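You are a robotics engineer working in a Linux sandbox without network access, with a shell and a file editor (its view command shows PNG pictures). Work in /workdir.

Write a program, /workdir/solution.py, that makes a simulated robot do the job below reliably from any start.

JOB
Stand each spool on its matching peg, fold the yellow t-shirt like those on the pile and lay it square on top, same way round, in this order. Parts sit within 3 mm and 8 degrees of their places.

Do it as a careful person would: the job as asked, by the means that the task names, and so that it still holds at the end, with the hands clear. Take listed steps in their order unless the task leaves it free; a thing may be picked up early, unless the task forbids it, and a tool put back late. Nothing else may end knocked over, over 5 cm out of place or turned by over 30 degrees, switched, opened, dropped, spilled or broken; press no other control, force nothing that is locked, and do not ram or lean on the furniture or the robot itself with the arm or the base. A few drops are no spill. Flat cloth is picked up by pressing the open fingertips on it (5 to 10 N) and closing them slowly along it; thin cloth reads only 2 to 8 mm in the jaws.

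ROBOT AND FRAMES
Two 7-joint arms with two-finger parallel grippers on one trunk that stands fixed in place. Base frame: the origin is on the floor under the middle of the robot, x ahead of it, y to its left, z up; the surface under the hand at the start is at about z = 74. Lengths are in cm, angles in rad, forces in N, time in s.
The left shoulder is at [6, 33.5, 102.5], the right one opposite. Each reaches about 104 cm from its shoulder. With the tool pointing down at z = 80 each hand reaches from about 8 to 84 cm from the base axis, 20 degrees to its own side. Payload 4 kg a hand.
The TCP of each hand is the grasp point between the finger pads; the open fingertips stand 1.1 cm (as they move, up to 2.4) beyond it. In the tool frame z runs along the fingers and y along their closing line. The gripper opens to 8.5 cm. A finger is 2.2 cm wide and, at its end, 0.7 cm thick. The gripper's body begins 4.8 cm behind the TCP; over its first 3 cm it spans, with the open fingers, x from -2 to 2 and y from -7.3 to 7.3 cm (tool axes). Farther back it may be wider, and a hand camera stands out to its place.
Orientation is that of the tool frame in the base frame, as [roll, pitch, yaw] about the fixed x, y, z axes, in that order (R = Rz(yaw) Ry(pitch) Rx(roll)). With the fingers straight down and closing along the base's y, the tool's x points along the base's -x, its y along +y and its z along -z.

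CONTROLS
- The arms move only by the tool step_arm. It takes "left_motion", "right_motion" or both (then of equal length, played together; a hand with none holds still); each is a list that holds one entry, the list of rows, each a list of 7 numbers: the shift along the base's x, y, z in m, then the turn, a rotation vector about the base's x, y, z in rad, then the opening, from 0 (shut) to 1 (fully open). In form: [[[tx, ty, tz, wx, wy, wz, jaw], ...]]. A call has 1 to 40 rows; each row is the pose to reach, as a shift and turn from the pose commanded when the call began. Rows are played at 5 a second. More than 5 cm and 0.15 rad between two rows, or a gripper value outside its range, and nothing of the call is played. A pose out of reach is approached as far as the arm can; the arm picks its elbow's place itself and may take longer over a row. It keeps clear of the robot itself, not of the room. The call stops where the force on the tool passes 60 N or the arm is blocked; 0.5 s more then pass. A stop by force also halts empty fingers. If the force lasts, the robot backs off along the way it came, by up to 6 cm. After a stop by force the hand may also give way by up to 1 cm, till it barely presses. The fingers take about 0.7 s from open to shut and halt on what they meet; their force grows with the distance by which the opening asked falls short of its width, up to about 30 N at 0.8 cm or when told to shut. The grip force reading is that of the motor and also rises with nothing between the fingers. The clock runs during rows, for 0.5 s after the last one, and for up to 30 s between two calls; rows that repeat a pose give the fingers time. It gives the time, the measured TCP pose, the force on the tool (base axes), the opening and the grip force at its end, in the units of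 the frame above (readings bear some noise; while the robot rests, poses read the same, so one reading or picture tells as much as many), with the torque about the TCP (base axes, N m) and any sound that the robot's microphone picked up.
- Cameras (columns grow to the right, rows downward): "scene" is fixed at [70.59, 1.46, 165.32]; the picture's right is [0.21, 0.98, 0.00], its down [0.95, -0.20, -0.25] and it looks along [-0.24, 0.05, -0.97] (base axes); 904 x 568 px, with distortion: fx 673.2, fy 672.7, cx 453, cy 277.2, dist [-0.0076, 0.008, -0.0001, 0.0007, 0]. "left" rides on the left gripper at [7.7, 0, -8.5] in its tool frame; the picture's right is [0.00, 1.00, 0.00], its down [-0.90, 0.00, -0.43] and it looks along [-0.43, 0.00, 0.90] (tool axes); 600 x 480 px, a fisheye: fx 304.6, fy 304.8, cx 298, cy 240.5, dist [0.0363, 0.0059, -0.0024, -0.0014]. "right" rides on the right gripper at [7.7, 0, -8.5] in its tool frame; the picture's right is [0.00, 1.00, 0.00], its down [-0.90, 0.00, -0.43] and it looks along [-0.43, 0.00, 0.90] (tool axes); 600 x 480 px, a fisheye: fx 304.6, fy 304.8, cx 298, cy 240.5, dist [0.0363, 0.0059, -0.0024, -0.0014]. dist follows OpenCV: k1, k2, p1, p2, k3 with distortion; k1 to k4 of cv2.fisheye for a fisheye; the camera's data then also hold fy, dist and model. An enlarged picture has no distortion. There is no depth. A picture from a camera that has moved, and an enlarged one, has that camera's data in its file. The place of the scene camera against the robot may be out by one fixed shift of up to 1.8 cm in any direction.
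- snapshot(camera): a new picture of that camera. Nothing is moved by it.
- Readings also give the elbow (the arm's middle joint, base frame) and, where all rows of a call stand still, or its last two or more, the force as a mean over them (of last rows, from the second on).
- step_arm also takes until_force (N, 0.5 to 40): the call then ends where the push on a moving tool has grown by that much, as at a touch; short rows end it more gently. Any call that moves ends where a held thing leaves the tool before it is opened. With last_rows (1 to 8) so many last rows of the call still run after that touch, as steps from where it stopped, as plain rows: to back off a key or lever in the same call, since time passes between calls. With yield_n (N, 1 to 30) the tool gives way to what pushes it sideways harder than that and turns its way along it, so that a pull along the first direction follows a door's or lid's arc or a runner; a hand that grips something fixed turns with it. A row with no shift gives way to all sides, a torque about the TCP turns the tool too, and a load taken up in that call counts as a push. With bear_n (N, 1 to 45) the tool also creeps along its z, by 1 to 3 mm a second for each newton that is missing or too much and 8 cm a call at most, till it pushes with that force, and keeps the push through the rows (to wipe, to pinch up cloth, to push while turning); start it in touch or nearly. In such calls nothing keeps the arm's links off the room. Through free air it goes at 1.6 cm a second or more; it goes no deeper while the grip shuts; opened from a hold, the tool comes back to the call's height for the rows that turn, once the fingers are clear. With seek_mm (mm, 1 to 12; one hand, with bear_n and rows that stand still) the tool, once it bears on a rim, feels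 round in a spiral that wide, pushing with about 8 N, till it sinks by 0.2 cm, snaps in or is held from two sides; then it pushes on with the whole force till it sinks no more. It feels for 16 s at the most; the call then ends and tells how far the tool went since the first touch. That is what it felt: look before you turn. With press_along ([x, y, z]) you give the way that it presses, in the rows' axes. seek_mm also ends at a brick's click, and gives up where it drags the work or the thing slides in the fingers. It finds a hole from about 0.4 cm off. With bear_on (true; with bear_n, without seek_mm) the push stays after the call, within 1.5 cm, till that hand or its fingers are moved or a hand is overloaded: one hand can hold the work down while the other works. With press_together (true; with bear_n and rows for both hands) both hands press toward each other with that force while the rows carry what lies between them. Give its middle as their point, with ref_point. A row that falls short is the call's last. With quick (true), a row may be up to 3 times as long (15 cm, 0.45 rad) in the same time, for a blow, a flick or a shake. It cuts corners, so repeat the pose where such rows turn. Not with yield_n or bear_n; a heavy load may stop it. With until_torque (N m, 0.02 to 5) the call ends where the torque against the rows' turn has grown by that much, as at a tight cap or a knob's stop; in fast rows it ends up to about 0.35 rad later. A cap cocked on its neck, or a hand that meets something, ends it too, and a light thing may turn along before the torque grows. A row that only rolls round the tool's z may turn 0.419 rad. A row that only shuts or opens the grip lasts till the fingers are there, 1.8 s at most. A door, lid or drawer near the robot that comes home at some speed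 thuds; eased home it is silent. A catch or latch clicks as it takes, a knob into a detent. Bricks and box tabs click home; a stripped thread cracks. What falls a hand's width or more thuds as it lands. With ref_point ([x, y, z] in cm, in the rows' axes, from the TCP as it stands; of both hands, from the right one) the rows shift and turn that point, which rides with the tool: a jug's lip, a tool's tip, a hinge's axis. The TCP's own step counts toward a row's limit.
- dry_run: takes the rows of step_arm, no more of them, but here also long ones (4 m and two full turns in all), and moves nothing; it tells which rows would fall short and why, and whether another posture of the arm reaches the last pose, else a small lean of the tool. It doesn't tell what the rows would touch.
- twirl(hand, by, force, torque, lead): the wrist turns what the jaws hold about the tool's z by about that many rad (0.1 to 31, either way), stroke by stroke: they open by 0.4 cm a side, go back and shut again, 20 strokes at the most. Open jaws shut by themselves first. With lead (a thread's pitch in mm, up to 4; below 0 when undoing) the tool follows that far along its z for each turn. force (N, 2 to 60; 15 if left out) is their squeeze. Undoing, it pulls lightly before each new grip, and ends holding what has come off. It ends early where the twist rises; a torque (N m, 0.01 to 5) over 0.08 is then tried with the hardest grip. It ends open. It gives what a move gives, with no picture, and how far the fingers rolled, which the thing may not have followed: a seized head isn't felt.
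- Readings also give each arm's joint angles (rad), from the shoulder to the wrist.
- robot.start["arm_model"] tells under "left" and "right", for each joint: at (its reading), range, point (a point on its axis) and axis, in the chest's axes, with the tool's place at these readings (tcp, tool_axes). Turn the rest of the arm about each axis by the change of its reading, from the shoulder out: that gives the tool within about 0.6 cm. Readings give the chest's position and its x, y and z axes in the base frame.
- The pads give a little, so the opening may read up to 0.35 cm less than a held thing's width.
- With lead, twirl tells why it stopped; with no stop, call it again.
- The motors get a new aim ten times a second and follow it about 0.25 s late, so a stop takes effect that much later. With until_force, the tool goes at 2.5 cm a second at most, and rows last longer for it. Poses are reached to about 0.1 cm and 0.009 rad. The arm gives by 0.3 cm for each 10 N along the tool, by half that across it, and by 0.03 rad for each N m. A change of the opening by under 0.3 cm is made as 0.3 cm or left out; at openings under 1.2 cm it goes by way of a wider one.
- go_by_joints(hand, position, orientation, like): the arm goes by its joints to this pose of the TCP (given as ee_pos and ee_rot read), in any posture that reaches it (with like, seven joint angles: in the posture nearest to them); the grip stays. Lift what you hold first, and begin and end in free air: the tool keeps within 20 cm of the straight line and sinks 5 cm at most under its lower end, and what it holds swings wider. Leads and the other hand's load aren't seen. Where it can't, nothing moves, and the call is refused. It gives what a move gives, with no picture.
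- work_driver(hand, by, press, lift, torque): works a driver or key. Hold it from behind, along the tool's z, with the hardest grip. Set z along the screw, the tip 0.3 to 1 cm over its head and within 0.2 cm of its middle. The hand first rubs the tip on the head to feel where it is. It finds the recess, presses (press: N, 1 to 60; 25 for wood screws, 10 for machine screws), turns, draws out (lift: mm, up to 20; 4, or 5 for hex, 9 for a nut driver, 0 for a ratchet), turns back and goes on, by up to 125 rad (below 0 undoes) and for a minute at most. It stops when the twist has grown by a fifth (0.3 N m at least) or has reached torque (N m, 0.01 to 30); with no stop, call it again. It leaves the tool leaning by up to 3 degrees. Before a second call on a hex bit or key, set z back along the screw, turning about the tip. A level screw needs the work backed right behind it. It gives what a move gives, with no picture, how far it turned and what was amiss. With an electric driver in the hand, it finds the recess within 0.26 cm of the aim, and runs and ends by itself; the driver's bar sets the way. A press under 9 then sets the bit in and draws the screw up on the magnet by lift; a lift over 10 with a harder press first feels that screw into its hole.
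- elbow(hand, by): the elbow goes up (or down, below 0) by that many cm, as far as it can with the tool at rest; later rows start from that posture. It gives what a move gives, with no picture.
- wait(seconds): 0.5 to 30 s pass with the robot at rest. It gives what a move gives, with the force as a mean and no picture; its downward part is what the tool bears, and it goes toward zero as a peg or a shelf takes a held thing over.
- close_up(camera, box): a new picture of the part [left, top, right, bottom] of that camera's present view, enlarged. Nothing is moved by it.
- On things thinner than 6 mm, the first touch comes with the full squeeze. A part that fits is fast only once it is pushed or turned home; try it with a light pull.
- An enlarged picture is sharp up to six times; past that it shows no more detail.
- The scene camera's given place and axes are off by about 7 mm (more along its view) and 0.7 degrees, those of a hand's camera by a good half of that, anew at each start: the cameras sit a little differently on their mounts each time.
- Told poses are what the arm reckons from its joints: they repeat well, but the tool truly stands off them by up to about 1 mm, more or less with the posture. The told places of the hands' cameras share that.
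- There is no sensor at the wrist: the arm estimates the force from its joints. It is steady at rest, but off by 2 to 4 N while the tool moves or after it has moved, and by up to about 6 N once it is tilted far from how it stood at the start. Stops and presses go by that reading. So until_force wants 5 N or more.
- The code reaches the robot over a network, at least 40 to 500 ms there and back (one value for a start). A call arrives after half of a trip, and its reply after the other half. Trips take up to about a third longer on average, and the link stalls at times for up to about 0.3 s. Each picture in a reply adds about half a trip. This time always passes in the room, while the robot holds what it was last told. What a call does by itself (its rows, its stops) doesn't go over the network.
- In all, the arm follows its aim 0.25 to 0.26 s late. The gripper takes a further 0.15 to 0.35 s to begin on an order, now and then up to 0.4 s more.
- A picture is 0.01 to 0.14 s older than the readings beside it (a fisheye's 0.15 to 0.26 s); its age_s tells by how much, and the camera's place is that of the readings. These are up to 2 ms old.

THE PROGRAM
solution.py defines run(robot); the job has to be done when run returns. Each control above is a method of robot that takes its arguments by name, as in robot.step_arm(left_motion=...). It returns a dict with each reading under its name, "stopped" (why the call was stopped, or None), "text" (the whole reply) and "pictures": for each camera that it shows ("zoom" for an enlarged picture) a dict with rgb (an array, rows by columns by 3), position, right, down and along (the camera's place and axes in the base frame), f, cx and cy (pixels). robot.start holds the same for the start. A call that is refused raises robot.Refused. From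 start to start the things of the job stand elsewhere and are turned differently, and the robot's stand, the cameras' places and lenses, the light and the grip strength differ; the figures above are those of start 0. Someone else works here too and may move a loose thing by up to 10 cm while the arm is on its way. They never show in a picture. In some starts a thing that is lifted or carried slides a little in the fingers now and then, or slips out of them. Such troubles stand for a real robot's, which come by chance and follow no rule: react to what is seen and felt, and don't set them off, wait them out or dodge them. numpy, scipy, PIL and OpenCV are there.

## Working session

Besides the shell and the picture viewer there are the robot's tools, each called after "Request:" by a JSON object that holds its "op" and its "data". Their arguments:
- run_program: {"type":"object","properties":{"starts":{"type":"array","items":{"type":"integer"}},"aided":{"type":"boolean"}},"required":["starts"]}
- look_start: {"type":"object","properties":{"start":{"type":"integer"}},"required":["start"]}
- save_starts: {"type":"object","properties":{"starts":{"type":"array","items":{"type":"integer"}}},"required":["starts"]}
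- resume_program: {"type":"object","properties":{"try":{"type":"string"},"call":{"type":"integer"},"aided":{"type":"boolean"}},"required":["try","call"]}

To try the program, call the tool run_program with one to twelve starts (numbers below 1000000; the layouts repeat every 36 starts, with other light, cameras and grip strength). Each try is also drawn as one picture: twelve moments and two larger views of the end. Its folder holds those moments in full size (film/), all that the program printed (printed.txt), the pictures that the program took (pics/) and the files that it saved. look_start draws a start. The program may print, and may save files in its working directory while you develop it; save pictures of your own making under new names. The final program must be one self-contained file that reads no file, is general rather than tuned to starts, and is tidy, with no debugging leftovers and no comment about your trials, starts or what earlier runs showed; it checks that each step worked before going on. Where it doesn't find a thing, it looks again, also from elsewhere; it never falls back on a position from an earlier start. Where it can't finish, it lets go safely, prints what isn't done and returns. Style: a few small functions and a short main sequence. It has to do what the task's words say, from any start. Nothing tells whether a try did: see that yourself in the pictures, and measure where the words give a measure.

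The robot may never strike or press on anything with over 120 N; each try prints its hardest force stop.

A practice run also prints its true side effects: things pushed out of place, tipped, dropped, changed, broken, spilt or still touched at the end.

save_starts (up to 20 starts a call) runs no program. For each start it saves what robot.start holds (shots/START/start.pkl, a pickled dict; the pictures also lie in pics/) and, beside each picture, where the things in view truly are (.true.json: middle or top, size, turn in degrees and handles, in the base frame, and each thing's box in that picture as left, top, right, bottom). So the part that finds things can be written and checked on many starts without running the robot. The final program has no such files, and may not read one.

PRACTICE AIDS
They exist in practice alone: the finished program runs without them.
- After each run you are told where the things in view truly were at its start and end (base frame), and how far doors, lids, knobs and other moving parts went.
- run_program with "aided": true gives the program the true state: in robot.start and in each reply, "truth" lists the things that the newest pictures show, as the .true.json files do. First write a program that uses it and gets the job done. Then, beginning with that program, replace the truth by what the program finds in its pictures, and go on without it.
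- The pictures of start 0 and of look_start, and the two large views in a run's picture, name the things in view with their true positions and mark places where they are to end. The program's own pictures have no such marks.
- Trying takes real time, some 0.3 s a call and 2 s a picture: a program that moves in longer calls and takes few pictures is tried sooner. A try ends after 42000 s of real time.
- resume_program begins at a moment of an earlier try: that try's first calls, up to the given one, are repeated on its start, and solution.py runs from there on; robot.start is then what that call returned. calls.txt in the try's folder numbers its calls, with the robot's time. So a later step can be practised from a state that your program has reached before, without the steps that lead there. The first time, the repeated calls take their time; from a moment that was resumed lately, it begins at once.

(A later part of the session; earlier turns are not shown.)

Request:
{"op": "run_program", "data": {"starts": [36,37,38,39,40,41,42,43,44,45,46,47], "aided": true}}

```text
start 36: the program ran to its end; ended at 28 s after 15 calls; force stops 0; side effects: none; picture: runs/024_start36/film.png
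truly, at the start (base frame, cm): red spool middle [53.3, 16.1, 76.0], turned 106.0 degrees; white spool middle [67.8, 2.9, 76.0], turned -94.0 degrees; blue spool middle [76.2, 17.1, 76.0], turned -178.0 degrees; orange spool middle [67.3, 8.1, 76.0], turned -53.0 degrees; green spool middle [58.4, 5.3, 76.0], turned -78.0 degrees; yellow t-shirt middle [72.5, -15.0, 74.2], its own corners (two of the hem, then the upper outer ends) [[52.0, -30.1, 74.2], [52.0, 0.1, 74.3], [82.6, 8.0, 74.3], [82.6, -38.0, 74.3]], the middle of its top edge [90.5, -15.0, 74.2], 100% lying open; spool holder middle [69.0, 24.5, 76.3], turned 0.0 degrees
truly, at the end (base frame, cm): red spool middle [53.3, 16.1, 76.0], turned 106.0 degrees; white spool middle [67.8, 2.9, 76.0], turned -94.0 degrees; blue spool middle [76.2, 17.1, 76.0], turned -178.0 degrees; orange spool middle [67.3, 8.1, 76.0], turned -53.0 degrees; green spool middle [58.4, 5.3, 76.0], turned -78.0 degrees; yellow t-shirt middle [72.5, -15.0, 74.2], its own corners (two of the hem, then the upper outer ends) [[52.0, -30.1, 74.2], [52.0, 0.1, 74.3], [82.6, 8.0, 74.3], [82.6, -38.0, 74.3]], the middle of its top edge [90.5, -15.0, 74.2], 100% lying open; spool holder middle [69.0, 24.5, 76.3], turned 0.0 degrees
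  [  6.0] n27 37s   | l [66.0, 14.0, 102.0, 0.0, 0.0, 0.0, 8.5] e[0.03, -0.01, -0.05] F0.7 w8.53 g0 | r [56.0, -50.0, 102.0, -3.14, 0.35, 0.0, 8.5] e[-0.05, 0.01, -0.01] F0.1 w8.53 g0
  [ 10.0] n15 22s   | l [62.0, 16.0, 102.0, 1.57, 0.1, 0.0, 8.5] e[0.04, -0.01, 0.0] F0.6 w8.53 g0
  [ 13.9] n15 20s   | l [54.0, 14.0, 102.0, 3.14, 0.35, 0.0, 8.5] e[0.0, 0.01, 0.01] F0.5 w8.53 g0
  [ 17.3] n12 18s   | l [42.0, 48.0, 102.0, 3.14, 0.3, 0.0, 8.5] e[-0.02, 0.01, -0.05] F-0.4 w8.53 g0 | r [54.0, -20.0, 106.0, -3.14, 0.4, 0.0, 8.5] e[-0.03, 0.03, -0.04] F0.9 w8.53 g0
  [ 19.9] n8 10s   | r [54.0, 2.0, 102.0, -3.14, 0.35, 0.0, 8.5] e[-0.08, -0.01, -0.05] F1.8 w8.53 g0
  [ 23.8] n15 10s   | r [60.0, 0.0, 102.0, -1.57, 0.3, 0.0, 8.5] e[0.01, 0.01, -0.01] F0.0 w8.53 g0
  [ 27.6] n15 8s   | r [62.0, 2.0, 102.0, 0.0, -0.1, 0.0, 8.5] e[-0.05, 0.01, -0.01] F-1.0 w8.53 g0

start 37: the program ran to its end; ended at 28 s after 15 calls; force stops 0; side effects: none; picture: runs/024_start37/film.png
truly, at the start (base frame, cm): red spool middle [65.3, 8.0, 76.0], turned 132.0 degrees; white spool middle [52.5, 9.5, 76.0], turned 41.0 degrees; blue spool middle [58.4, 12.8, 76.0], turned 32.0 degrees; orange spool middle [48.8, 21.9, 76.0], turned -125.0 degrees; green spool middle [74.5, 14.6, 76.0], turned 39.0 degrees; yellow t-shirt middle [67.5, -15.0, 74.2], its own corners (two of the hem, then the upper outer ends) [[47.0, -30.1, 74.2], [47.0, 0.1, 74.3], [77.6, 8.0, 74.3], [77.6, -38.0, 74.3]], the middle of its top edge [85.5, -15.0, 74.2], 100% lying open; spool holder middle [64.0, 24.5, 76.3], turned 0.0 degrees; folded green t-shirt middle [62.1, -50.7, 77.0], turned -83.0 degrees; folded blue t-shirt middle [62.6, -49.8, 75.0], turned -85.0 degrees
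truly, at the end (base frame, cm): red spool middle [65.3, 8.0, 76.0], turned 132.0 degrees; white spool middle [52.5, 9.5, 76.0], turned 41.0 degrees; blue spool middle [58.4, 12.8, 76.0], turned 32.0 degrees; orange spool middle [48.8, 21.9, 76.0], turned -125.0 degrees; green spool middle [74.5, 14.6, 76.0], turned 39.0 degrees; yellow t-shirt middle [67.5, -15.0, 74.2], its own corners (two of the hem, then the upper outer ends) [[47.0, -30.1, 74.2], [47.0, 0.1, 74.3], [77.6, 8.0, 74.3], [77.6, -38.0, 74.3]], the middle of its top edge [85.5, -15.0, 74.2], 100% lying open; spool holder middle [64.0, 24.5, 76.3], turned 0.0 degrees
  [  6.0] n27 13s   | l [66.0, 14.0, 102.0, 0.0, 0.0, 0.0, 8.5] e[0.03, -0.01, -0.05] F-0.2 w8.53 g0 | r [56.0, -50.0, 102.0, -3.14, 0.35, 0.0, 8.5] e[-0.01, -0.02, 0.06] F0.6 w8.53 g0
  [ 10.1] n15 6s   | l [62.0, 16.0, 102.0, 1.57, 0.1, 0.0, 8.5] e[-0.01, 0.04, 0.01] F-0.1 w8.53 g0
  [ 13.9] n15 9s   | l [54.0, 14.0, 102.0, 3.14, 0.35, 0.0, 8.5] e[-0.06, -0.0, 0.01] F-1.4 w8.53 g0
  [ 17.1] n12 18s   | l [42.0, 48.0, 102.0, 3.14, 0.3, 0.0, 8.5] e[-0.01, 0.07, 0.05] F-0.9 w8.53 g0 | r [54.0, -20.0, 106.0, -3.14, 0.4, 0.0, 8.5] e[-0.03, 0.03, -0.0] F0.2 w8.53 g0
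  [ 19.7] n8 17s   | r [54.0, 2.0, 102.0, -3.14, 0.35, 0.0, 8.5] e[-0.06, -0.01, -0.02] F-1.2 w8.53 g0
  [ 23.5] n15 24s   | r [60.0, 0.0, 102.0, -1.57, 0.3, 0.0, 8.5] e[-0.03, -0.02, -0.06] F0.2 w8.53 g0
  [ 27.4] n15 24s   | r [62.0, 2.0, 102.0, 0.0, -0.1, 0.0, 8.5] e[-0.05, 0.01, 0.02] F-1.0 w8.53 g0

start 38: the program ran to its end; ended at 29 s after 15 calls; force stops 0; side effects: none; picture: runs/024_start38/film.png
truly, at the start (base frame, cm): red spool middle [68.1, 2.5, 76.0], turned -125.0 degrees; white spool middle [60.1, 3.6, 76.0], turned -57.0 degrees; blue spool middle [59.8, 10.0, 76.0], turned -97.0 degrees; orange spool middle [48.1, 1.5, 76.0], turned -164.0 degrees; green spool middle [85.7, 3.0, 76.0], turned 117.0 degrees; yellow t-shirt middle [67.5, -20.0, 74.2], its own corners (two of the hem, then the upper outer ends) [[47.0, -35.1, 74.2], [47.0, -4.9, 74.3], [77.6, 3.0, 74.3], [77.6, -43.0, 74.3]], the middle of its top edge [85.5, -20.0, 74.2], 100% lying open; spool holder middle [64.0, 19.5, 76.3], turned 0.0 degrees
truly, at the end (base frame, cm): red spool middle [68.1, 2.5, 76.0], turned -125.0 degrees; white spool middle [60.1, 3.6, 76.0], turned -57.0 degrees; blue spool middle [59.8, 10.0, 76.0], turned -97.0 degrees; orange spool middle [48.1, 1.5, 76.0], turned -164.0 degrees; green spool middle [85.7, 3.0, 76.0], turned 117.0 degrees; yellow t-shirt middle [67.5, -20.0, 74.2], its own corners (two of the hem, then the upper outer ends) [[47.0, -35.1, 74.2], [47.0, -4.9, 74.3], [77.6, 3.0, 74.3], [77.6, -43.0, 74.3]], the middle of its top edge [85.5, -20.0, 74.2], 100% lying open; spool holder middle [64.0, 19.5, 76.3], turned 0.0 degrees
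  [  6.1] n27 51s   | l [66.0, 14.0, 102.0, 0.0, 0.0, 0.0, 8.5] e[-0.0, 0.02, -0.04] F-0.3 w8.52 g0 | r [56.0, -50.0, 102.0, -3.14, 0.35, 0.0, 8.5] e[-0.08, -0.02, -0.02] F-1.6 w8.52 g0
  [ 10.4] n15 23s   | l [62.0, 16.0, 102.0, 1.57, 0.1, 0.0, 8.5] e[0.01, 0.06, 0.02] F0.6 w8.52 g0
  [ 14.5] n15 21s   | l [54.0, 14.0, 102.0, 3.14, 0.35, 0.0, 8.5] e[0.0, 0.0, 0.02] F1.1 w8.52 g0
  [ 18.0] n12 15s   | l [42.0, 48.0, 102.0, 3.14, 0.3, 0.0, 8.5] e[-0.04, 0.01, 0.01] F-0.3 w8.52 g0 | r [54.0, -20.0, 106.0, -3.14, 0.4, 0.0, 8.5] e[0.0, -0.01, 0.0] F-1.1 w8.52 g0
  [ 20.6] n8 6s   | r [54.0, 2.0, 102.0, -3.14, 0.35, 0.0, 8.5] e[-0.06, -0.03, 0.01] F-1.8 w8.52 g0
  [ 24.6] n15 8s   | r [60.0, 0.0, 102.0, -1.57, 0.3, 0.0, 8.5] e[0.01, -0.01, -0.07] F-0.7 w8.52 g0
  [ 28.7] n15 8s   | r [62.0, 2.0, 102.0, 0.0, -0.1, 0.0, 8.5] e[-0.01, -0.09, 0.03] F-1.7 w8.52 g0

start 39: the program ran to its end; ended at 28 s after 21 calls; force stops 0; side effects: none; picture: runs/024_start39/film.png
truly, at the start (base frame, cm): red spool middle [48.7, 11.1, 76.0], turned 89.0 degrees; white spool middle [63.2, 12.6, 76.0], turned -136.0 degrees; blue spool middle [47.9, 25.4, 76.0], turned -175.0 degrees; orange spool middle [57.4, 13.7, 76.0], turned -24.0 degrees; green spool middle [73.1, 19.6, 76.0], turned -38.0 degrees; yellow t-shirt middle [67.5, -10.0, 74.2], its own corners (two of the hem, then the upper outer ends) [[47.0, -25.1, 74.2], [47.0, 5.1, 74.3], [77.6, 13.0, 74.3], [77.6, -33.0, 74.3]], the middle of its top edge [85.5, -10.0, 74.2], 100% lying open; spool holder middle [64.0, 29.5, 76.3], turned 0.0 degrees
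truly, at the end (base frame, cm): red spool middle [48.7, 11.1, 76.0], turned 89.0 degrees; white spool middle [63.2, 12.6, 76.0], turned -136.0 degrees; blue spool middle [47.9, 25.4, 76.0], turned -175.0 degrees; orange spool middle [57.4, 13.7, 76.0], turned -24.0 degrees; green spool middle [73.1, 19.6, 76.0], turned -38.0 degrees; yellow t-shirt middle [67.5, -10.0, 74.2], its own corners (two of the hem, then the upper outer ends) [[47.0, -25.1, 74.2], [47.0, 5.1, 74.3], [77.6, 13.0, 74.3], [77.6, -33.0, 74.3]], the middle of its top edge [85.5, -10.0, 74.2], 100% lying open; spool holder middle [64.0, 29.5, 76.3], turned 0.0 degrees
.0, 0.0, 1.0]]
  [ 13.7] n26 6s NOT-ARRIVED  | l [42.0, 48.0, 102.0, 3.14, 0.3, 0.0, 8.5] e[22.52, -32.75, -0.4] F-1.1 w8.52 g0 | r [54.0, -20.0, 106.0, -3.14, 0.4, 0.0, 8.5] e[1.95, -28.72, -3.81] F2.5 w8.52 g0
   TEXT 5.13, -48.72, 104.39] | right_ee_rot: [3.14, -0.355, -0.001] | right_force: [-1.2, 0.5, 2.5] | right_torque: [0.05, 0.0, 0.13] | right_gripper_width: 8.52 | right_grasp_force: 0.1 | right_joint angles: [0.066, 0.3, 0.613, 1.618, -0.405, 0.99, 0.672] | right_elbow: [18.81, -32.81, 142.6] | left joints allow a turn about the tool's z of: [6.109, 0.0] | right joints allow a turn about the tool's z of: [4.189, -2.618] | chest position: [0.01, 0.01, 102.49] | chest axes: [[1.0, 0.0, 0.0], [0.0, 1.0, 0.0], [0.0, 0.0, 1.0]]
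  [ 14.8] n26 5s NOT-ARRIVED  | l [42.0, 48.0, 102.0, 3.14, 0.3, 0.0, 8.5] e[22.32, -32.44, -0.46] F-1.6 w8.52 g0 | r [54.0, -20.0, 106.0, -3.14, 0.4, 0.0, 8.5] e[1.8, -27.53, -3.66] F2.7 w8.52 g0
   TEXT , -47.52, 104.54] | right_ee_rot: [3.138, -0.354, 0.0] | right_force: [-0.2, -0.3, 2.7] | right_torque: [0.03, -0.06, 0.06] | right_gripper_width: 8.52 | right_grasp_force: 0.2 | right_joint angles: [0.098, 0.286, 0.611, 1.632, -0.384, 0.981, 0.635] | right_elbow: [18.2, -32.49, 142.69] | left joints allow a turn about the tool's z of: [6.109, 0.0] | right joints allow a turn about the tool's z of: [4.189, -2.618] | chest position: [0.01, 0.01, 102.49] | chest axes: [[1.0, 0.0, 0.0], [0.0, 1.0, 0.0], [0.0, 0.0, 1.0]]
  [ 15.8] n26 6s NOT-ARRIVED  | l [42.0, 48.0, 102.0, 3.14, 0.3, 0.0, 8.5] e[22.01, -32.14, -0.46] F-1.0 w8.52 g0 | r [54.0, -20.0, 106.0, -3.14, 0.4, 0.0, 8.5] e[1.7, -26.39, -3.53] F1.1 w8.52 g0
   TEXT .89, -46.38, 104.67] | right_ee_rot: [3.138, -0.354, 0.0] | right_force: [0.4, -1.1, 1.1] | right_torque: [0.01, 0.05, 0.11] | right_gripper_width: 8.52 | right_grasp_force: 0.0 | right_joint angles: [0.127, 0.272, 0.609, 1.644, -0.365, 0.972, 0.599] | right_elbow: [17.6, -32.19, 142.9] | left joints allow a turn about the tool's z of: [6.109, 0.0] | right joints allow a turn about the tool's z of: [4.189, -2.618] | chest position: [0.01, 0.01, 102.49] | chest axes: [[1.0, 0.0, 0.0], [0.0, 1.0, 0.0], [0.0, 0.0, 1.0]]
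  [ 19.6] n15 21s   | r [54.0, 2.0, 102.0, -3.14, 0.35, 0.0, 8.5] e[0.04, 0.03, -0.05] F-0.4 w8.52 g0
  [ 23.4] n15 20s   | r [60.0, 0.0, 102.0, -1.57, 0.3, 0.0, 8.5] e[0.1, -0.05, 0.05] F-1.1 w8.52 g0
  [ 28.0] n15 28s   | r [62.0, 2.0, 102.0, 0.0, -0.1, 0.0, 8.5] e[0.06, -0.04, 0.03] F0.0 w8.52 g0

start 40: the program ran to its end; ended at 32 s after 15 calls; force stops 0; side effects: none; picture: runs/024_start40/film.png
truly, at the start (base frame, cm): red spool middle [81.5, 9.4, 76.0], turned -71.0 degrees; white spool middle [68.2, 11.9, 76.0], turned 150.0 degrees; blue spool middle [55.8, 1.2, 76.0], turned -151.0 degrees; orange spool middle [55.5, 10.8, 76.0], turned -60.0 degrees; green spool middle [48.3, 13.0, 76.0], turned 130.0 degrees; yellow t-shirt middle [67.5, -20.0, 74.2], its own corners (two of the hem, then the upper outer ends) [[47.0, -35.1, 74.2], [47.0, -4.9, 74.3], [77.6, 3.0, 74.3], [77.6, -43.0, 74.3]], the middle of its top edge [85.5, -20.0, 74.2], 100% lying open; spool holder middle [64.0, 19.5, 76.3], turned 0.0 degrees; folded green t-shirt middle [61.1, -58.6, 77.0], turned -81.0 degrees; folded blue t-shirt middle [61.6, -57.7, 75.0], turned -84.0 degrees
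truly, at the end (base frame, cm): red spool middle [81.5, 9.4, 76.0], turned -71.0 degrees; white spool middle [68.2, 11.9, 76.0], turned 150.0 degrees; blue spool middle [55.8, 1.2, 76.0], turned -151.0 degrees; orange spool middle [55.5, 10.8, 76.0], turned -60.0 degrees; green spool middle [48.3, 13.0, 76.0], turned 130.0 degrees; yellow t-shirt middle [67.5, -20.0, 74.2], its own corners (two of the hem, then the upper outer ends) [[47.0, -35.1, 74.2], [47.0, -4.9, 74.3], [77.6, 3.0, 74.3], [77.6, -43.0, 74.3]], the middle of its top edge [85.5, -20.0, 74.2], 100% lying open; spool holder middle [64.0, 19.5, 76.3], turned 0.0 degrees
  [  6.1] n27 40s   | l [66.0, 14.0, 102.0, 0.0, 0.0, 0.0, 8.5] e[0.04, -0.01, -0.03] F1.1 w8.53 g0 | r [56.0, -50.0, 102.0, -3.14, 0.35, 0.0, 8.5] e[0.01, 0.01, 0.01] F0.7 w8.53 g0
  [ 11.1] n15 23s   | l [62.0, 16.0, 102.0, 1.57, 0.1, 0.0, 8.5] e[0.04, 0.05, 0.03] F0.3 w8.53 g0
  [ 15.5] n15 26s   | l [54.0, 14.0, 102.0, 3.14, 0.35, 0.0, 8.5] e[0.0, 0.04, -0.03] F0.0 w8.53 g0
  [ 19.3] n12 15s   | l [42.0, 48.0, 102.0, 3.14, 0.3, 0.0, 8.5] e[-0.04, 0.04, -0.0] F-0.7 w8.53 g0 | r [54.0, -20.0, 106.0, -3.14, 0.4, 0.0, 8.5] e[-0.04, -0.01, -0.02] F-0.1 w8.53 g0
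  [ 22.5] n8 7s   | r [54.0, 2.0, 102.0, -3.14, 0.35, 0.0, 8.5] e[-0.01, 0.04, -0.05] F-0.2 w8.53 g0
  [ 26.9] n15 9s   | r [60.0, 0.0, 102.0, -1.57, 0.3, 0.0, 8.5] e[0.01, 0.03, -0.08] F0.3 w8.53 g0
  [ 31.3] n15 9s   | r [62.0, 2.0, 102.0, 0.0, -0.1, 0.0, 8.5] e[-0.03, -0.04, 0.02] F0.4 w8.53 g0

start 41: the program ran to its end; ended at 29 s after 15 calls; force stops 0; side effects: none; picture: runs/024_start41/film.png
truly, at the start (base frame, cm): red spool middle [69.6, -1.6, 76.0], turned -23.0 degrees; white spool middle [57.3, 5.1, 76.0], turned 28.0 degrees; blue spool middle [53.0, 15.4, 76.0], turned 49.0 degrees; orange spool middle [56.8, -2.7, 76.0], turned 106.0 degrees; green spool middle [80.6, 8.5, 76.0], turned 164.0 degrees; yellow t-shirt middle [72.5, -25.0, 74.2], its own corners (two of the hem, then the upper outer ends) [[52.0, -40.1, 74.2], [52.0, -9.9, 74.3], [82.6, -2.0, 74.3], [82.6, -48.0, 74.3]], the middle of its top edge [90.5, -25.0, 74.2], 100% lying open; spool holder middle [69.0, 14.5, 76.3], turned 0.0 degrees
truly, at the end (base frame, cm): red spool middle [69.6, -1.6, 76.0], turned -23.0 degrees; white spool middle [57.3, 5.1, 76.0], turned 28.0 degrees; blue spool middle [53.0, 15.4, 76.0], turned 49.0 degrees; orange spool middle [56.8, -2.7, 76.0], turned 106.0 degrees; green spool middle [80.6, 8.5, 76.0], turned 164.0 degrees; yellow t-shirt middle [72.5, -25.0, 74.2], its own corners (two of the hem, then the upper outer ends) [[52.0, -40.1, 74.2], [52.0, -9.9, 74.3], [82.6, -2.0, 74.3], [82.6, -48.0, 74.3]], the middle of its top edge [90.5, -25.0, 74.2], 100% lying open; spool holder middle [69.0, 14.5, 76.3], turned 0.0 degrees
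  [  6.1] n27 15s   | l [66.0, 14.0, 102.0, 0.0, 0.0, 0.0, 8.5] e[-0.03, 0.03, -0.1] F0.3 w8.50 g0 | r [56.0, -50.0, 102.0, -3.14, 0.35, 0.0, 8.5] e[0.04, 0.02, 0.0] F0.2 w8.50 g0
  [ 10.4] n15 7s   | l [62.0, 16.0, 102.0, 1.57, 0.1, 0.0, 8.5] e[0.02, 0.03, -0.01] F1.3 w8.50 g0
  [ 14.4] n15 16s   | l [54.0, 14.0, 102.0, 3.14, 0.35, 0.0, 8.5] e[0.04, -0.01, 0.02] F0.6 w8.50 g0
  [ 18.1] n12 18s   | l [42.0, 48.0, 102.0, 3.14, 0.3, 0.0, 8.5] e[-0.03, 0.05, -0.03] F0.5 w8.50 g0 | r [54.0, -20.0, 106.0, -3.14, 0.4, 0.0, 8.5] e[-0.02, 0.05, -0.01] F1.3 w8.50 g0
  [ 20.7] n8 12s   | r [54.0, 2.0, 102.0, -3.14, 0.35, 0.0, 8.5] e[-0.0, 0.07, -0.04] F0.3 w8.50 g0
  [ 24.7] n15 17s   | r [60.0, 0.0, 102.0, -1.57, 0.3, 0.0, 8.5] e[0.03, -0.04, 0.01] F-0.4 w8.50 g0
  [ 28.8] n15 22s   | r [62.0, 2.0, 102.0, 0.0, -0.1, 0.0, 8.5] e[0.02, 0.01, 0.01] F-0.5 w8.50 g0

start 42: the program ran to its end; ended at 30 s after 15 calls; force stops 0; side effects: none; picture: runs/024_start42/film.png
truly, at the start (base frame, cm): red spool middle [53.8, -1.1, 76.0], turned -42.0 degrees; white spool middle [60.6, 5.5, 76.0], turned -75.0 degrees; blue spool middle [68.1, 3.4, 76.0], turned -119.0 degrees; orange spool middle [54.0, 12.0, 76.0], turned 155.0 degrees; green spool middle [70.1, 9.8, 76.0], turned -95.0 degrees; yellow t-shirt middle [67.5, -20.0, 74.2], its own corners (two of the hem, then the upper outer ends) [[47.0, -35.0, 74.2], [47.0, -4.9, 74.3], [77.6, 3.1, 74.3], [77.6, -43.0, 74.3]], the middle of its top edge [85.5, -20.0, 74.2], 100% lying open; spool holder middle [64.0, 19.5, 76.3], turned 0.0 degrees
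truly, at the end (base frame, cm): red spool middle [53.8, -1.1, 76.0], turned -42.0 degrees; white spool middle [60.6, 5.5, 76.0], turned -75.0 degrees; blue spool middle [68.1, 3.4, 76.0], turned -119.0 degrees; orange spool middle [54.0, 12.0, 76.0], turned 155.0 degrees; green spool middle [70.1, 9.8, 76.0], turned -95.0 degrees; yellow t-shirt middle [67.5, -20.0, 74.2], its own corners (two of the hem, then the upper outer ends) [[47.0, -35.0, 74.2], [47.0, -4.9, 74.3], [77.6, 3.1, 74.3], [77.6, -43.0, 74.3]], the middle of its top edge [85.5, -20.0, 74.2], 100% lying open; spool holder middle [64.0, 19.5, 76.3], turned 0.0 degrees
  [  6.1] n27 37s   | l [66.0, 14.0, 102.0, 0.0, 0.0, 0.0, 8.5] e[-0.0, -0.03, -0.07] F-0.5 w8.50 g0 | r [56.0, -50.0, 102.0, -3.14, 0.35, 0.0, 8.5] e[-0.02, -0.0, 0.06] F-1.4 w8.50 g0
  [ 10.6] n15 27s   | l [62.0, 16.0, 102.0, 1.57, 0.1, 0.0, 8.5] e[0.0, -0.01, 0.0] F-0.2 w8.50 g0
  [ 14.8] n15 24s   | l [54.0, 14.0, 102.0, 3.14, 0.35, 0.0, 8.5] e[-0.03, -0.05, -0.05] F-1.9 w8.50 g0
  [ 18.5] n12 19s   | l [42.0, 48.0, 102.0, 3.14, 0.3, 0.0, 8.5] e[-0.02, -0.06, 0.01] F-0.5 w8.50 g0 | r [54.0, -20.0, 106.0, -3.14, 0.4, 0.0, 8.5] e[-0.04, 0.02, -0.0] F-0.6 w8.50 g0
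  [ 21.2] n8 14s   | r [54.0, 2.0, 102.0, -3.14, 0.35, 0.0, 8.5] e[-0.05, 0.01, -0.03] F-1.5 w8.50 g0
  [ 25.4] n15 16s   | r [60.0, 0.0, 102.0, -1.57, 0.3, 0.0, 8.5] e[0.02, -0.05, -0.02] F0.2 w8.50 g0
  [ 29.5] n15 9s   | r [62.0, 2.0, 102.0, 0.0, -0.1, 0.0, 8.5] e[-0.03, 0.01, 0.0] F-2.9 w8.50 g0

start 43: the program ran to its end; ended at 29 s after 15 calls; force stops 0; side effects: none; picture: runs/024_start43/film.png
truly, at the start (base frame, cm): red spool middle [56.0, 7.5, 76.0], turned -67.0 degrees; white spool middle [64.9, 13.3, 76.0], turned -54.0 degrees; blue spool middle [54.1, 14.2, 76.0], turned 58.0 degrees; orange spool middle [50.2, 30.9, 76.0], turned -147.0 degrees; green spool middle [77.7, 12.5, 76.0], turned -150.0 degrees; yellow t-shirt middle [67.5, -15.0, 74.2], its own corners (two of the hem, then the upper outer ends) [[47.0, -30.1, 74.2], [47.0, 0.1, 74.3], [77.6, 8.0, 74.3], [77.6, -38.0, 74.3]], the middle of its top edge [85.5, -15.0, 74.2], 100% lying open; spool holder middle [64.0, 24.5, 76.3], turned 0.0 degrees
truly, at the end (base frame, cm): red spool middle [56.0, 7.5, 76.0], turned -67.0 degrees; white spool middle [64.9, 13.3, 76.0], turned -54.0 degrees; blue spool middle [54.1, 14.2, 76.0], turned 58.0 degrees; orange spool middle [50.2, 30.9, 76.0], turned -147.0 degrees; green spool middle [77.7, 12.5, 76.0], turned -150.0 degrees; yellow t-shirt middle [67.5, -15.0, 74.2], its own corners (two of the hem, then the upper outer ends) [[47.0, -30.1, 74.2], [47.0, 0.1, 74.3], [77.6, 8.0, 74.3], [77.6, -38.0, 74.3]], the middle of its top edge [85.5, -15.0, 74.2], 100% lying open; spool holder middle [64.0, 24.5, 76.3], turned 0.0 degrees
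  [  6.0] n27 37s   | l [66.0, 14.0, 102.0, 0.0, 0.0, 0.0, 8.5] e[0.0, 0.03, -0.03] F-1.3 w8.52 g0 | r [56.0, -50.0, 102.0, -3.14, 0.35, 0.0, 8.5] e[-0.0, 0.02, 0.05] F0.5 w8.52 g0
  [ 10.4] n15 24s   | l [62.0, 16.0, 102.0, 1.57, 0.1, 0.0, 8.5] e[0.03, -0.02, 0.02] F1.4 w8.52 g0
  [ 14.4] n15 20s   | l [54.0, 14.0, 102.0, 3.14, 0.35, 0.0, 8.5] e[-0.01, -0.0, -0.02] F0.3 w8.52 g0
  [ 18.0] n12 18s   | l [42.0, 48.0, 102.0, 3.14, 0.3, 0.0, 8.5] e[0.01, 0.01, -0.04] F0.8 w8.52 g0 | r [54.0, -20.0, 106.0, -3.14, 0.4, 0.0, 8.5] e[0.04, 0.04, -0.01] F0.1 w8.52 g0
  [ 20.7] n8 7s   | r [54.0, 2.0, 102.0, -3.14, 0.35, 0.0, 8.5] e[-0.03, 0.05, -0.0] F2.4 w8.52 g0
  [ 24.6] n15 9s   | r [60.0, 0.0, 102.0, -1.57, 0.3, 0.0, 8.5] e[-0.0, -0.03, -0.02] F1.2 w8.52 g0
  [ 28.8] n15 9s   | r [62.0, 2.0, 102.0, 0.0, -0.1, 0.0, 8.5] e[-0.03, 0.02, 0.0] F1.7 w8.52 g0

start 44: the program ran to its end; ended at 31 s after 15 calls; force stops 0; side effects: none; picture: runs/024_start44/film.png
truly, at the start (base frame, cm): red spool middle [66.6, 13.0, 76.0], turned -111.0 degrees; white spool middle [51.5, 0.3, 76.0], turned -94.0 degrees; blue spool middle [49.2, 8.2, 76.0], turned 22.0 degrees; orange spool middle [71.2, 6.8, 76.0], turned 118.0 degrees; green spool middle [61.8, 0.2, 76.0], turned -69.0 degrees; yellow t-shirt middle [67.5, -20.0, 74.2], its own corners (two of the hem, then the upper outer ends) [[47.0, -35.1, 74.2], [47.0, -4.9, 74.3], [77.6, 3.0, 74.3], [77.6, -43.0, 74.3]], the middle of its top edge [85.5, -20.0, 74.2], 100% lying open; spool holder middle [64.0, 19.5, 76.3], turned 0.0 degrees
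truly, at the end (base frame, cm): red spool middle [66.6, 13.0, 76.0], turned -111.0 degrees; white spool middle [51.5, 0.3, 76.0], turned -94.0 degrees; blue spool middle [49.2, 8.2, 76.0], turned 22.0 degrees; orange spool middle [71.2, 6.8, 76.0], turned 118.0 degrees; green spool middle [61.8, 0.2, 76.0], turned -69.0 degrees; yellow t-shirt middle [67.5, -20.0, 74.2], its own corners (two of the hem, then the upper outer ends) [[47.0, -35.1, 74.2], [47.0, -4.9, 74.3], [77.6, 3.0, 74.3], [77.6, -43.0, 74.3]], the middle of its top edge [85.5, -20.0, 74.2], 100% lying open; spool holder middle [64.0, 19.5, 76.3], turned 0.0 degrees
  [  6.1] n27 15s   | l [66.0, 14.0, 102.0, 0.0, 0.0, 0.0, 8.5] e[-0.04, 0.02, -0.01] F0.3 w8.50 g0 | r [56.0, -50.0, 102.0, -3.14, 0.35, 0.0, 8.5] e[-0.04, 0.03, -0.01] F0.7 w8.50 g0
  [ 10.8] n15 6s   | l [62.0, 16.0, 102.0, 1.57, 0.1, 0.0, 8.5] e[0.01, 0.03, 0.03] F-0.5 w8.50 g0
  [ 15.1] n15 13s   | l [54.0, 14.0, 102.0, 3.14, 0.35, 0.0, 8.5] e[0.01, -0.04, 0.02] F0.3 w8.50 g0
  [ 18.9] n12 20s   | l [42.0, 48.0, 102.0, 3.14, 0.3, 0.0, 8.5] e[-0.03, -0.02, -0.02] F1.0 w8.50 g0 | r [54.0, -20.0, 106.0, -3.14, 0.4, 0.0, 8.5] e[0.01, 0.03, -0.01] F-0.5 w8.50 g0
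  [ 21.9] n8 15s   | r [54.0, 2.0, 102.0, -3.14, 0.35, 0.0, 8.5] e[0.03, 0.0, -0.04] F0.4 w8.50 g0
  [ 26.2] n15 19s   | r [60.0, 0.0, 102.0, -1.57, 0.3, 0.0, 8.5] e[-0.05, -0.0, -0.03] F1.5 w8.50 g0
  [ 30.5] n15 24s   | r [62.0, 2.0, 102.0, 0.0, -0.1, 0.0, 8.5] e[0.01, -0.02, 0.0] F-0.3 w8.50 g0

start 45: the program ran to its end; ended at 28 s after 15 calls; force stops 0; side effects: none; picture: runs/024_start45/film.png
truly, at the start (base frame, cm): red spool middle [60.2, 20.0, 76.0], turned -47.0 degrees; white spool middle [67.5, 16.1, 76.0], turned -125.0 degrees; blue spool middle [52.6, 21.6, 76.0], turned -113.0 degrees; orange spool middle [70.3, 21.6, 76.0], turned 89.0 degrees; green spool middle [48.2, 15.5, 76.0], turned 17.0 degrees; yellow t-shirt middle [67.5, -10.0, 74.2], its own corners (two of the hem, then the upper outer ends) [[47.0, -25.1, 74.2], [47.0, 5.1, 74.3], [77.6, 13.0, 74.3], [77.6, -33.0, 74.3]], the middle of its top edge [85.5, -10.0, 74.2], 100% lying open; spool holder middle [64.0, 29.5, 76.3], turned 0.0 degrees; folded green t-shirt middle [57.7, -45.1, 77.0], turned -97.0 degrees; folded blue t-shirt middle [58.2, -44.7, 75.0], turned -100.0 degrees
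truly, at the end (base frame, cm): red spool middle [60.2, 20.0, 76.0], turned -47.0 degrees; white spool middle [67.5, 16.1, 76.0], turned -125.0 degrees; blue spool middle [52.6, 21.6, 76.0], turned -113.0 degrees; orange spool middle [70.3, 21.6, 76.0], turned 89.0 degrees; green spool middle [48.2, 15.5, 76.0], turned 17.0 degrees; yellow t-shirt middle [67.5, -10.0, 74.2], its own corners (two of the hem, then the upper outer ends) [[47.0, -25.1, 74.2], [47.0, 5.1, 74.3], [77.6, 13.0, 74.3], [77.6, -33.0, 74.3]], the middle of its top edge [85.5, -10.0, 74.2], 100% lying open; spool holder middle [64.0, 29.5, 76.3], turned 0.0 degrees
  [  6.0] n27 13s   | l [66.0, 14.0, 102.0, 0.0, 0.0, 0.0, 8.5] e[0.03, 0.01, 0.0] F1.5 w8.53 g0 | r [56.0, -50.0, 102.0, -3.14, 0.35, 0.0, 8.5] e[-0.03, 0.01, -0.01] F2.6 w8.53 g0
  [ 10.0] n15 8s   | l [62.0, 16.0, 102.0, 1.57, 0.1, 0.0, 8.5] e[0.02, 0.03, 0.02] F-0.3 w8.53 g0
  [ 13.8] n15 8s   | l [54.0, 14.0, 102.0, 3.14, 0.35, 0.0, 8.5] e[0.03, -0.04, 0.02] F0.5 w8.53 g0
  [ 17.2] n12 9s   | l [42.0, 48.0, 102.0, 3.14, 0.3, 0.0, 8.5] e[0.0, 0.0, -0.04] F-1.3 w8.53 g0 | r [54.0, -20.0, 106.0, -3.14, 0.4, 0.0, 8.5] e[-0.01, 0.02, -0.03] F2.0 w8.53 g0
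  [ 19.8] n8 14s   | r [54.0, 2.0, 102.0, -3.14, 0.35, 0.0, 8.5] e[-0.03, -0.0, -0.04] F0.1 w8.53 g0
  [ 23.7] n15 24s   | r [60.0, 0.0, 102.0, -1.57, 0.3, 0.0, 8.5] e[0.01, -0.03, 0.07] F0.3 w8.53 g0
  [ 27.5] n15 20s   | r [62.0, 2.0, 102.0, 0.0, -0.1, 0.0, 8.5] e[-0.04, -0.0, -0.02] F0.3 w8.53 g0

start 46: the program ran to its end; ended at 35 s after 15 calls; force stops 0; side effects: none; picture: runs/024_start46/film.png
truly, at the start (base frame, cm): red spool middle [69.7, 11.5, 76.0], turned 160.0 degrees; white spool middle [61.6, 5.4, 76.0], turned 42.0 degrees; blue spool middle [50.9, 3.3, 76.0], turned 75.0 degrees; orange spool middle [48.0, 18.1, 76.0], turned 91.0 degrees; green spool middle [58.6, -0.7, 76.0], turned -64.0 degrees; yellow t-shirt middle [67.5, -20.0, 74.2], its own corners (two of the hem, then the upper outer ends) [[47.0, -35.1, 74.2], [47.0, -4.9, 74.3], [77.6, 3.0, 74.3], [77.6, -43.0, 74.3]], the middle of its top edge [85.5, -20.0, 74.2], 100% lying open; spool holder middle [64.0, 19.5, 76.3], turned 0.0 degrees; folded green t-shirt middle [62.5, -56.3, 77.0], turned -103.0 degrees
truly, at the end (base frame, cm): red spool middle [69.7, 11.5, 76.0], turned 160.0 degrees; white spool middle [61.6, 5.4, 76.0], turned 42.0 degrees; blue spool middle [50.9, 3.3, 76.0], turned 75.0 degrees; orange spool middle [48.0, 18.1, 76.0], turned 91.0 degrees; green spool middle [58.6, -0.7, 76.0], turned -64.0 degrees; yellow t-shirt middle [67.5, -20.0, 74.2], its own corners (two of the hem, then the upper outer ends) [[47.0, -35.1, 74.2], [47.0, -4.9, 74.3], [77.6, 3.0, 74.3], [77.6, -43.0, 74.3]], the middle of its top edge [85.5, -20.0, 74.2], 100% lying open; spool holder middle [64.0, 19.5, 76.3], turned 0.0 degrees
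  [  6.2] n27 30s   | l [66.0, 14.0, 102.0, 0.0, 0.0, 0.0, 8.5] e[-0.0, -0.01, -0.07] F-1.5 w8.50 g0 | r [56.0, -50.0, 102.0, -3.14, 0.35, 0.0, 8.5] e[-0.02, -0.03, -0.01] F1.0 w8.50 g0
  [ 11.7] n15 21s   | l [62.0, 16.0, 102.0, 1.57, 0.1, 0.0, 8.5] e[-0.03, 0.02, 0.03] F-1.7 w8.50 g0
  [ 16.5] n15 30s   | l [54.0, 14.0, 102.0, 3.14, 0.35, 0.0, 8.5] e[-0.01, -0.05, 0.07] F-1.7 w8.50 g0
  [ 20.6] n12 22s   | l [42.0, 48.0, 102.0, 3.14, 0.3, 0.0, 8.5] e[-0.01, -0.02, -0.0] F-1.1 w8.50 g0 | r [54.0, -20.0, 106.0, -3.14, 0.4, 0.0, 8.5] e[-0.05, 0.06, 0.05] F1.6 w8.50 g0
  [ 24.1] n8 17s   | r [54.0, 2.0, 102.0, -3.14, 0.35, 0.0, 8.5] e[-0.0, 0.04, 0.01] F1.3 w8.50 g0
  [ 28.9] n15 19s   | r [60.0, 0.0, 102.0, -1.57, 0.3, 0.0, 8.5] e[-0.0, 0.03, -0.03] F1.3 w8.50 g0
  [ 33.6] n15 10s   | r [62.0, 2.0, 102.0, 0.0, -0.1, 0.0, 8.5] e[-0.06, -0.03, 0.02] F1.5 w8.50 g0

start 47: the program ran to its end; ended at 34 s after 15 calls; force stops 0; side effects: none; picture: runs/024_start47/film.png
truly, at the start (base frame, cm): red spool middle [59.6, 8.4, 76.0], turned -129.0 degrees; white spool middle [52.5, 11.4, 76.0], turned 85.0 degrees; blue spool middle [52.9, 32.5, 76.0], turned 166.0 degrees; orange spool middle [82.9, 4.6, 76.0], turned 10.0 degrees; green spool middle [67.4, 11.4, 76.0], turned -59.0 degrees; yellow t-shirt middle [67.5, -15.0, 74.2], its own corners (two of the hem, then the upper outer ends) [[47.0, -30.1, 74.2], [47.0, 0.1, 74.3], [77.6, 8.0, 74.3], [77.6, -38.0, 74.3]], the middle of its top edge [85.5, -15.0, 74.2], 100% lying open; spool holder middle [64.0, 24.5, 76.3], turned 0.0 degrees
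truly, at the end (base frame, cm): red spool middle [59.6, 8.4, 76.0], turned -129.0 degrees; white spool middle [52.5, 11.4, 76.0], turned 85.0 degrees; blue spool middle [52.9, 32.5, 76.0], turned 166.0 degrees; orange spool middle [82.9, 4.6, 76.0], turned 10.0 degrees; green spool middle [67.4, 11.4, 76.0], turned -59.0 degrees; yellow t-shirt middle [67.5, -15.0, 74.2], its own corners (two of the hem, then the upper outer ends) [[47.0, -30.1, 74.2], [47.0, 0.1, 74.3], [77.6, 8.0, 74.3], [77.6, -38.0, 74.3]], the middle of its top edge [85.5, -15.0, 74.2], 100% lying open; spool holder middle [64.0, 24.5, 76.3], turned 0.0 degrees
  [  6.2] n27 14s   | l [66.0, 14.0, 102.0, 0.0, 0.0, 0.0, 8.5] e[-0.01, -0.06, -0.04] F0.9 w8.51 g0 | r [56.0, -50.0, 102.0, -3.14, 0.35, 0.0, 8.5] e[0.03, 0.08, -0.01] F-2.1 w8.51 g0
  [ 11.5] n15 7s   | l [62.0, 16.0, 102.0, 1.57, 0.1, 0.0, 8.5] e[-0.02, 0.02, -0.03] F0.9 w8.51 g0
  [ 16.1] n15 18s   | l [54.0, 14.0, 102.0, 3.14, 0.35, 0.0, 8.5] e[-0.01, 0.0, 0.06] F0.2 w8.51 g0
  [ 20.3] n12 22s   | l [42.0, 48.0, 102.0, 3.14, 0.3, 0.0, 8.5] e[-0.04, 0.02, 0.02] F-2.0 w8.51 g0 | r [54.0, -20.0, 106.0, -3.14, 0.4, 0.0, 8.5] e[0.04, 0.12, 0.02] F-3.9 w8.51 g0
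  [ 23.6] n8 14s   | r [54.0, 2.0, 102.0, -3.14, 0.35, 0.0, 8.5] e[-0.03, 0.05, -0.03] F-2.7 w8.51 g0
  [ 28.2] n15 22s   | r [60.0, 0.0, 102.0, -1.57, 0.3, 0.0, 8.5] e[0.02, 0.01, -0.05] F-0.6 w8.51 g0
  [ 32.8] n15 24s   | r [62.0, 2.0, 102.0, 0.0, -0.1, 0.0, 8.5] e[-0.03, 0.03, -0.02] F-2.3 w8.51 g0
```

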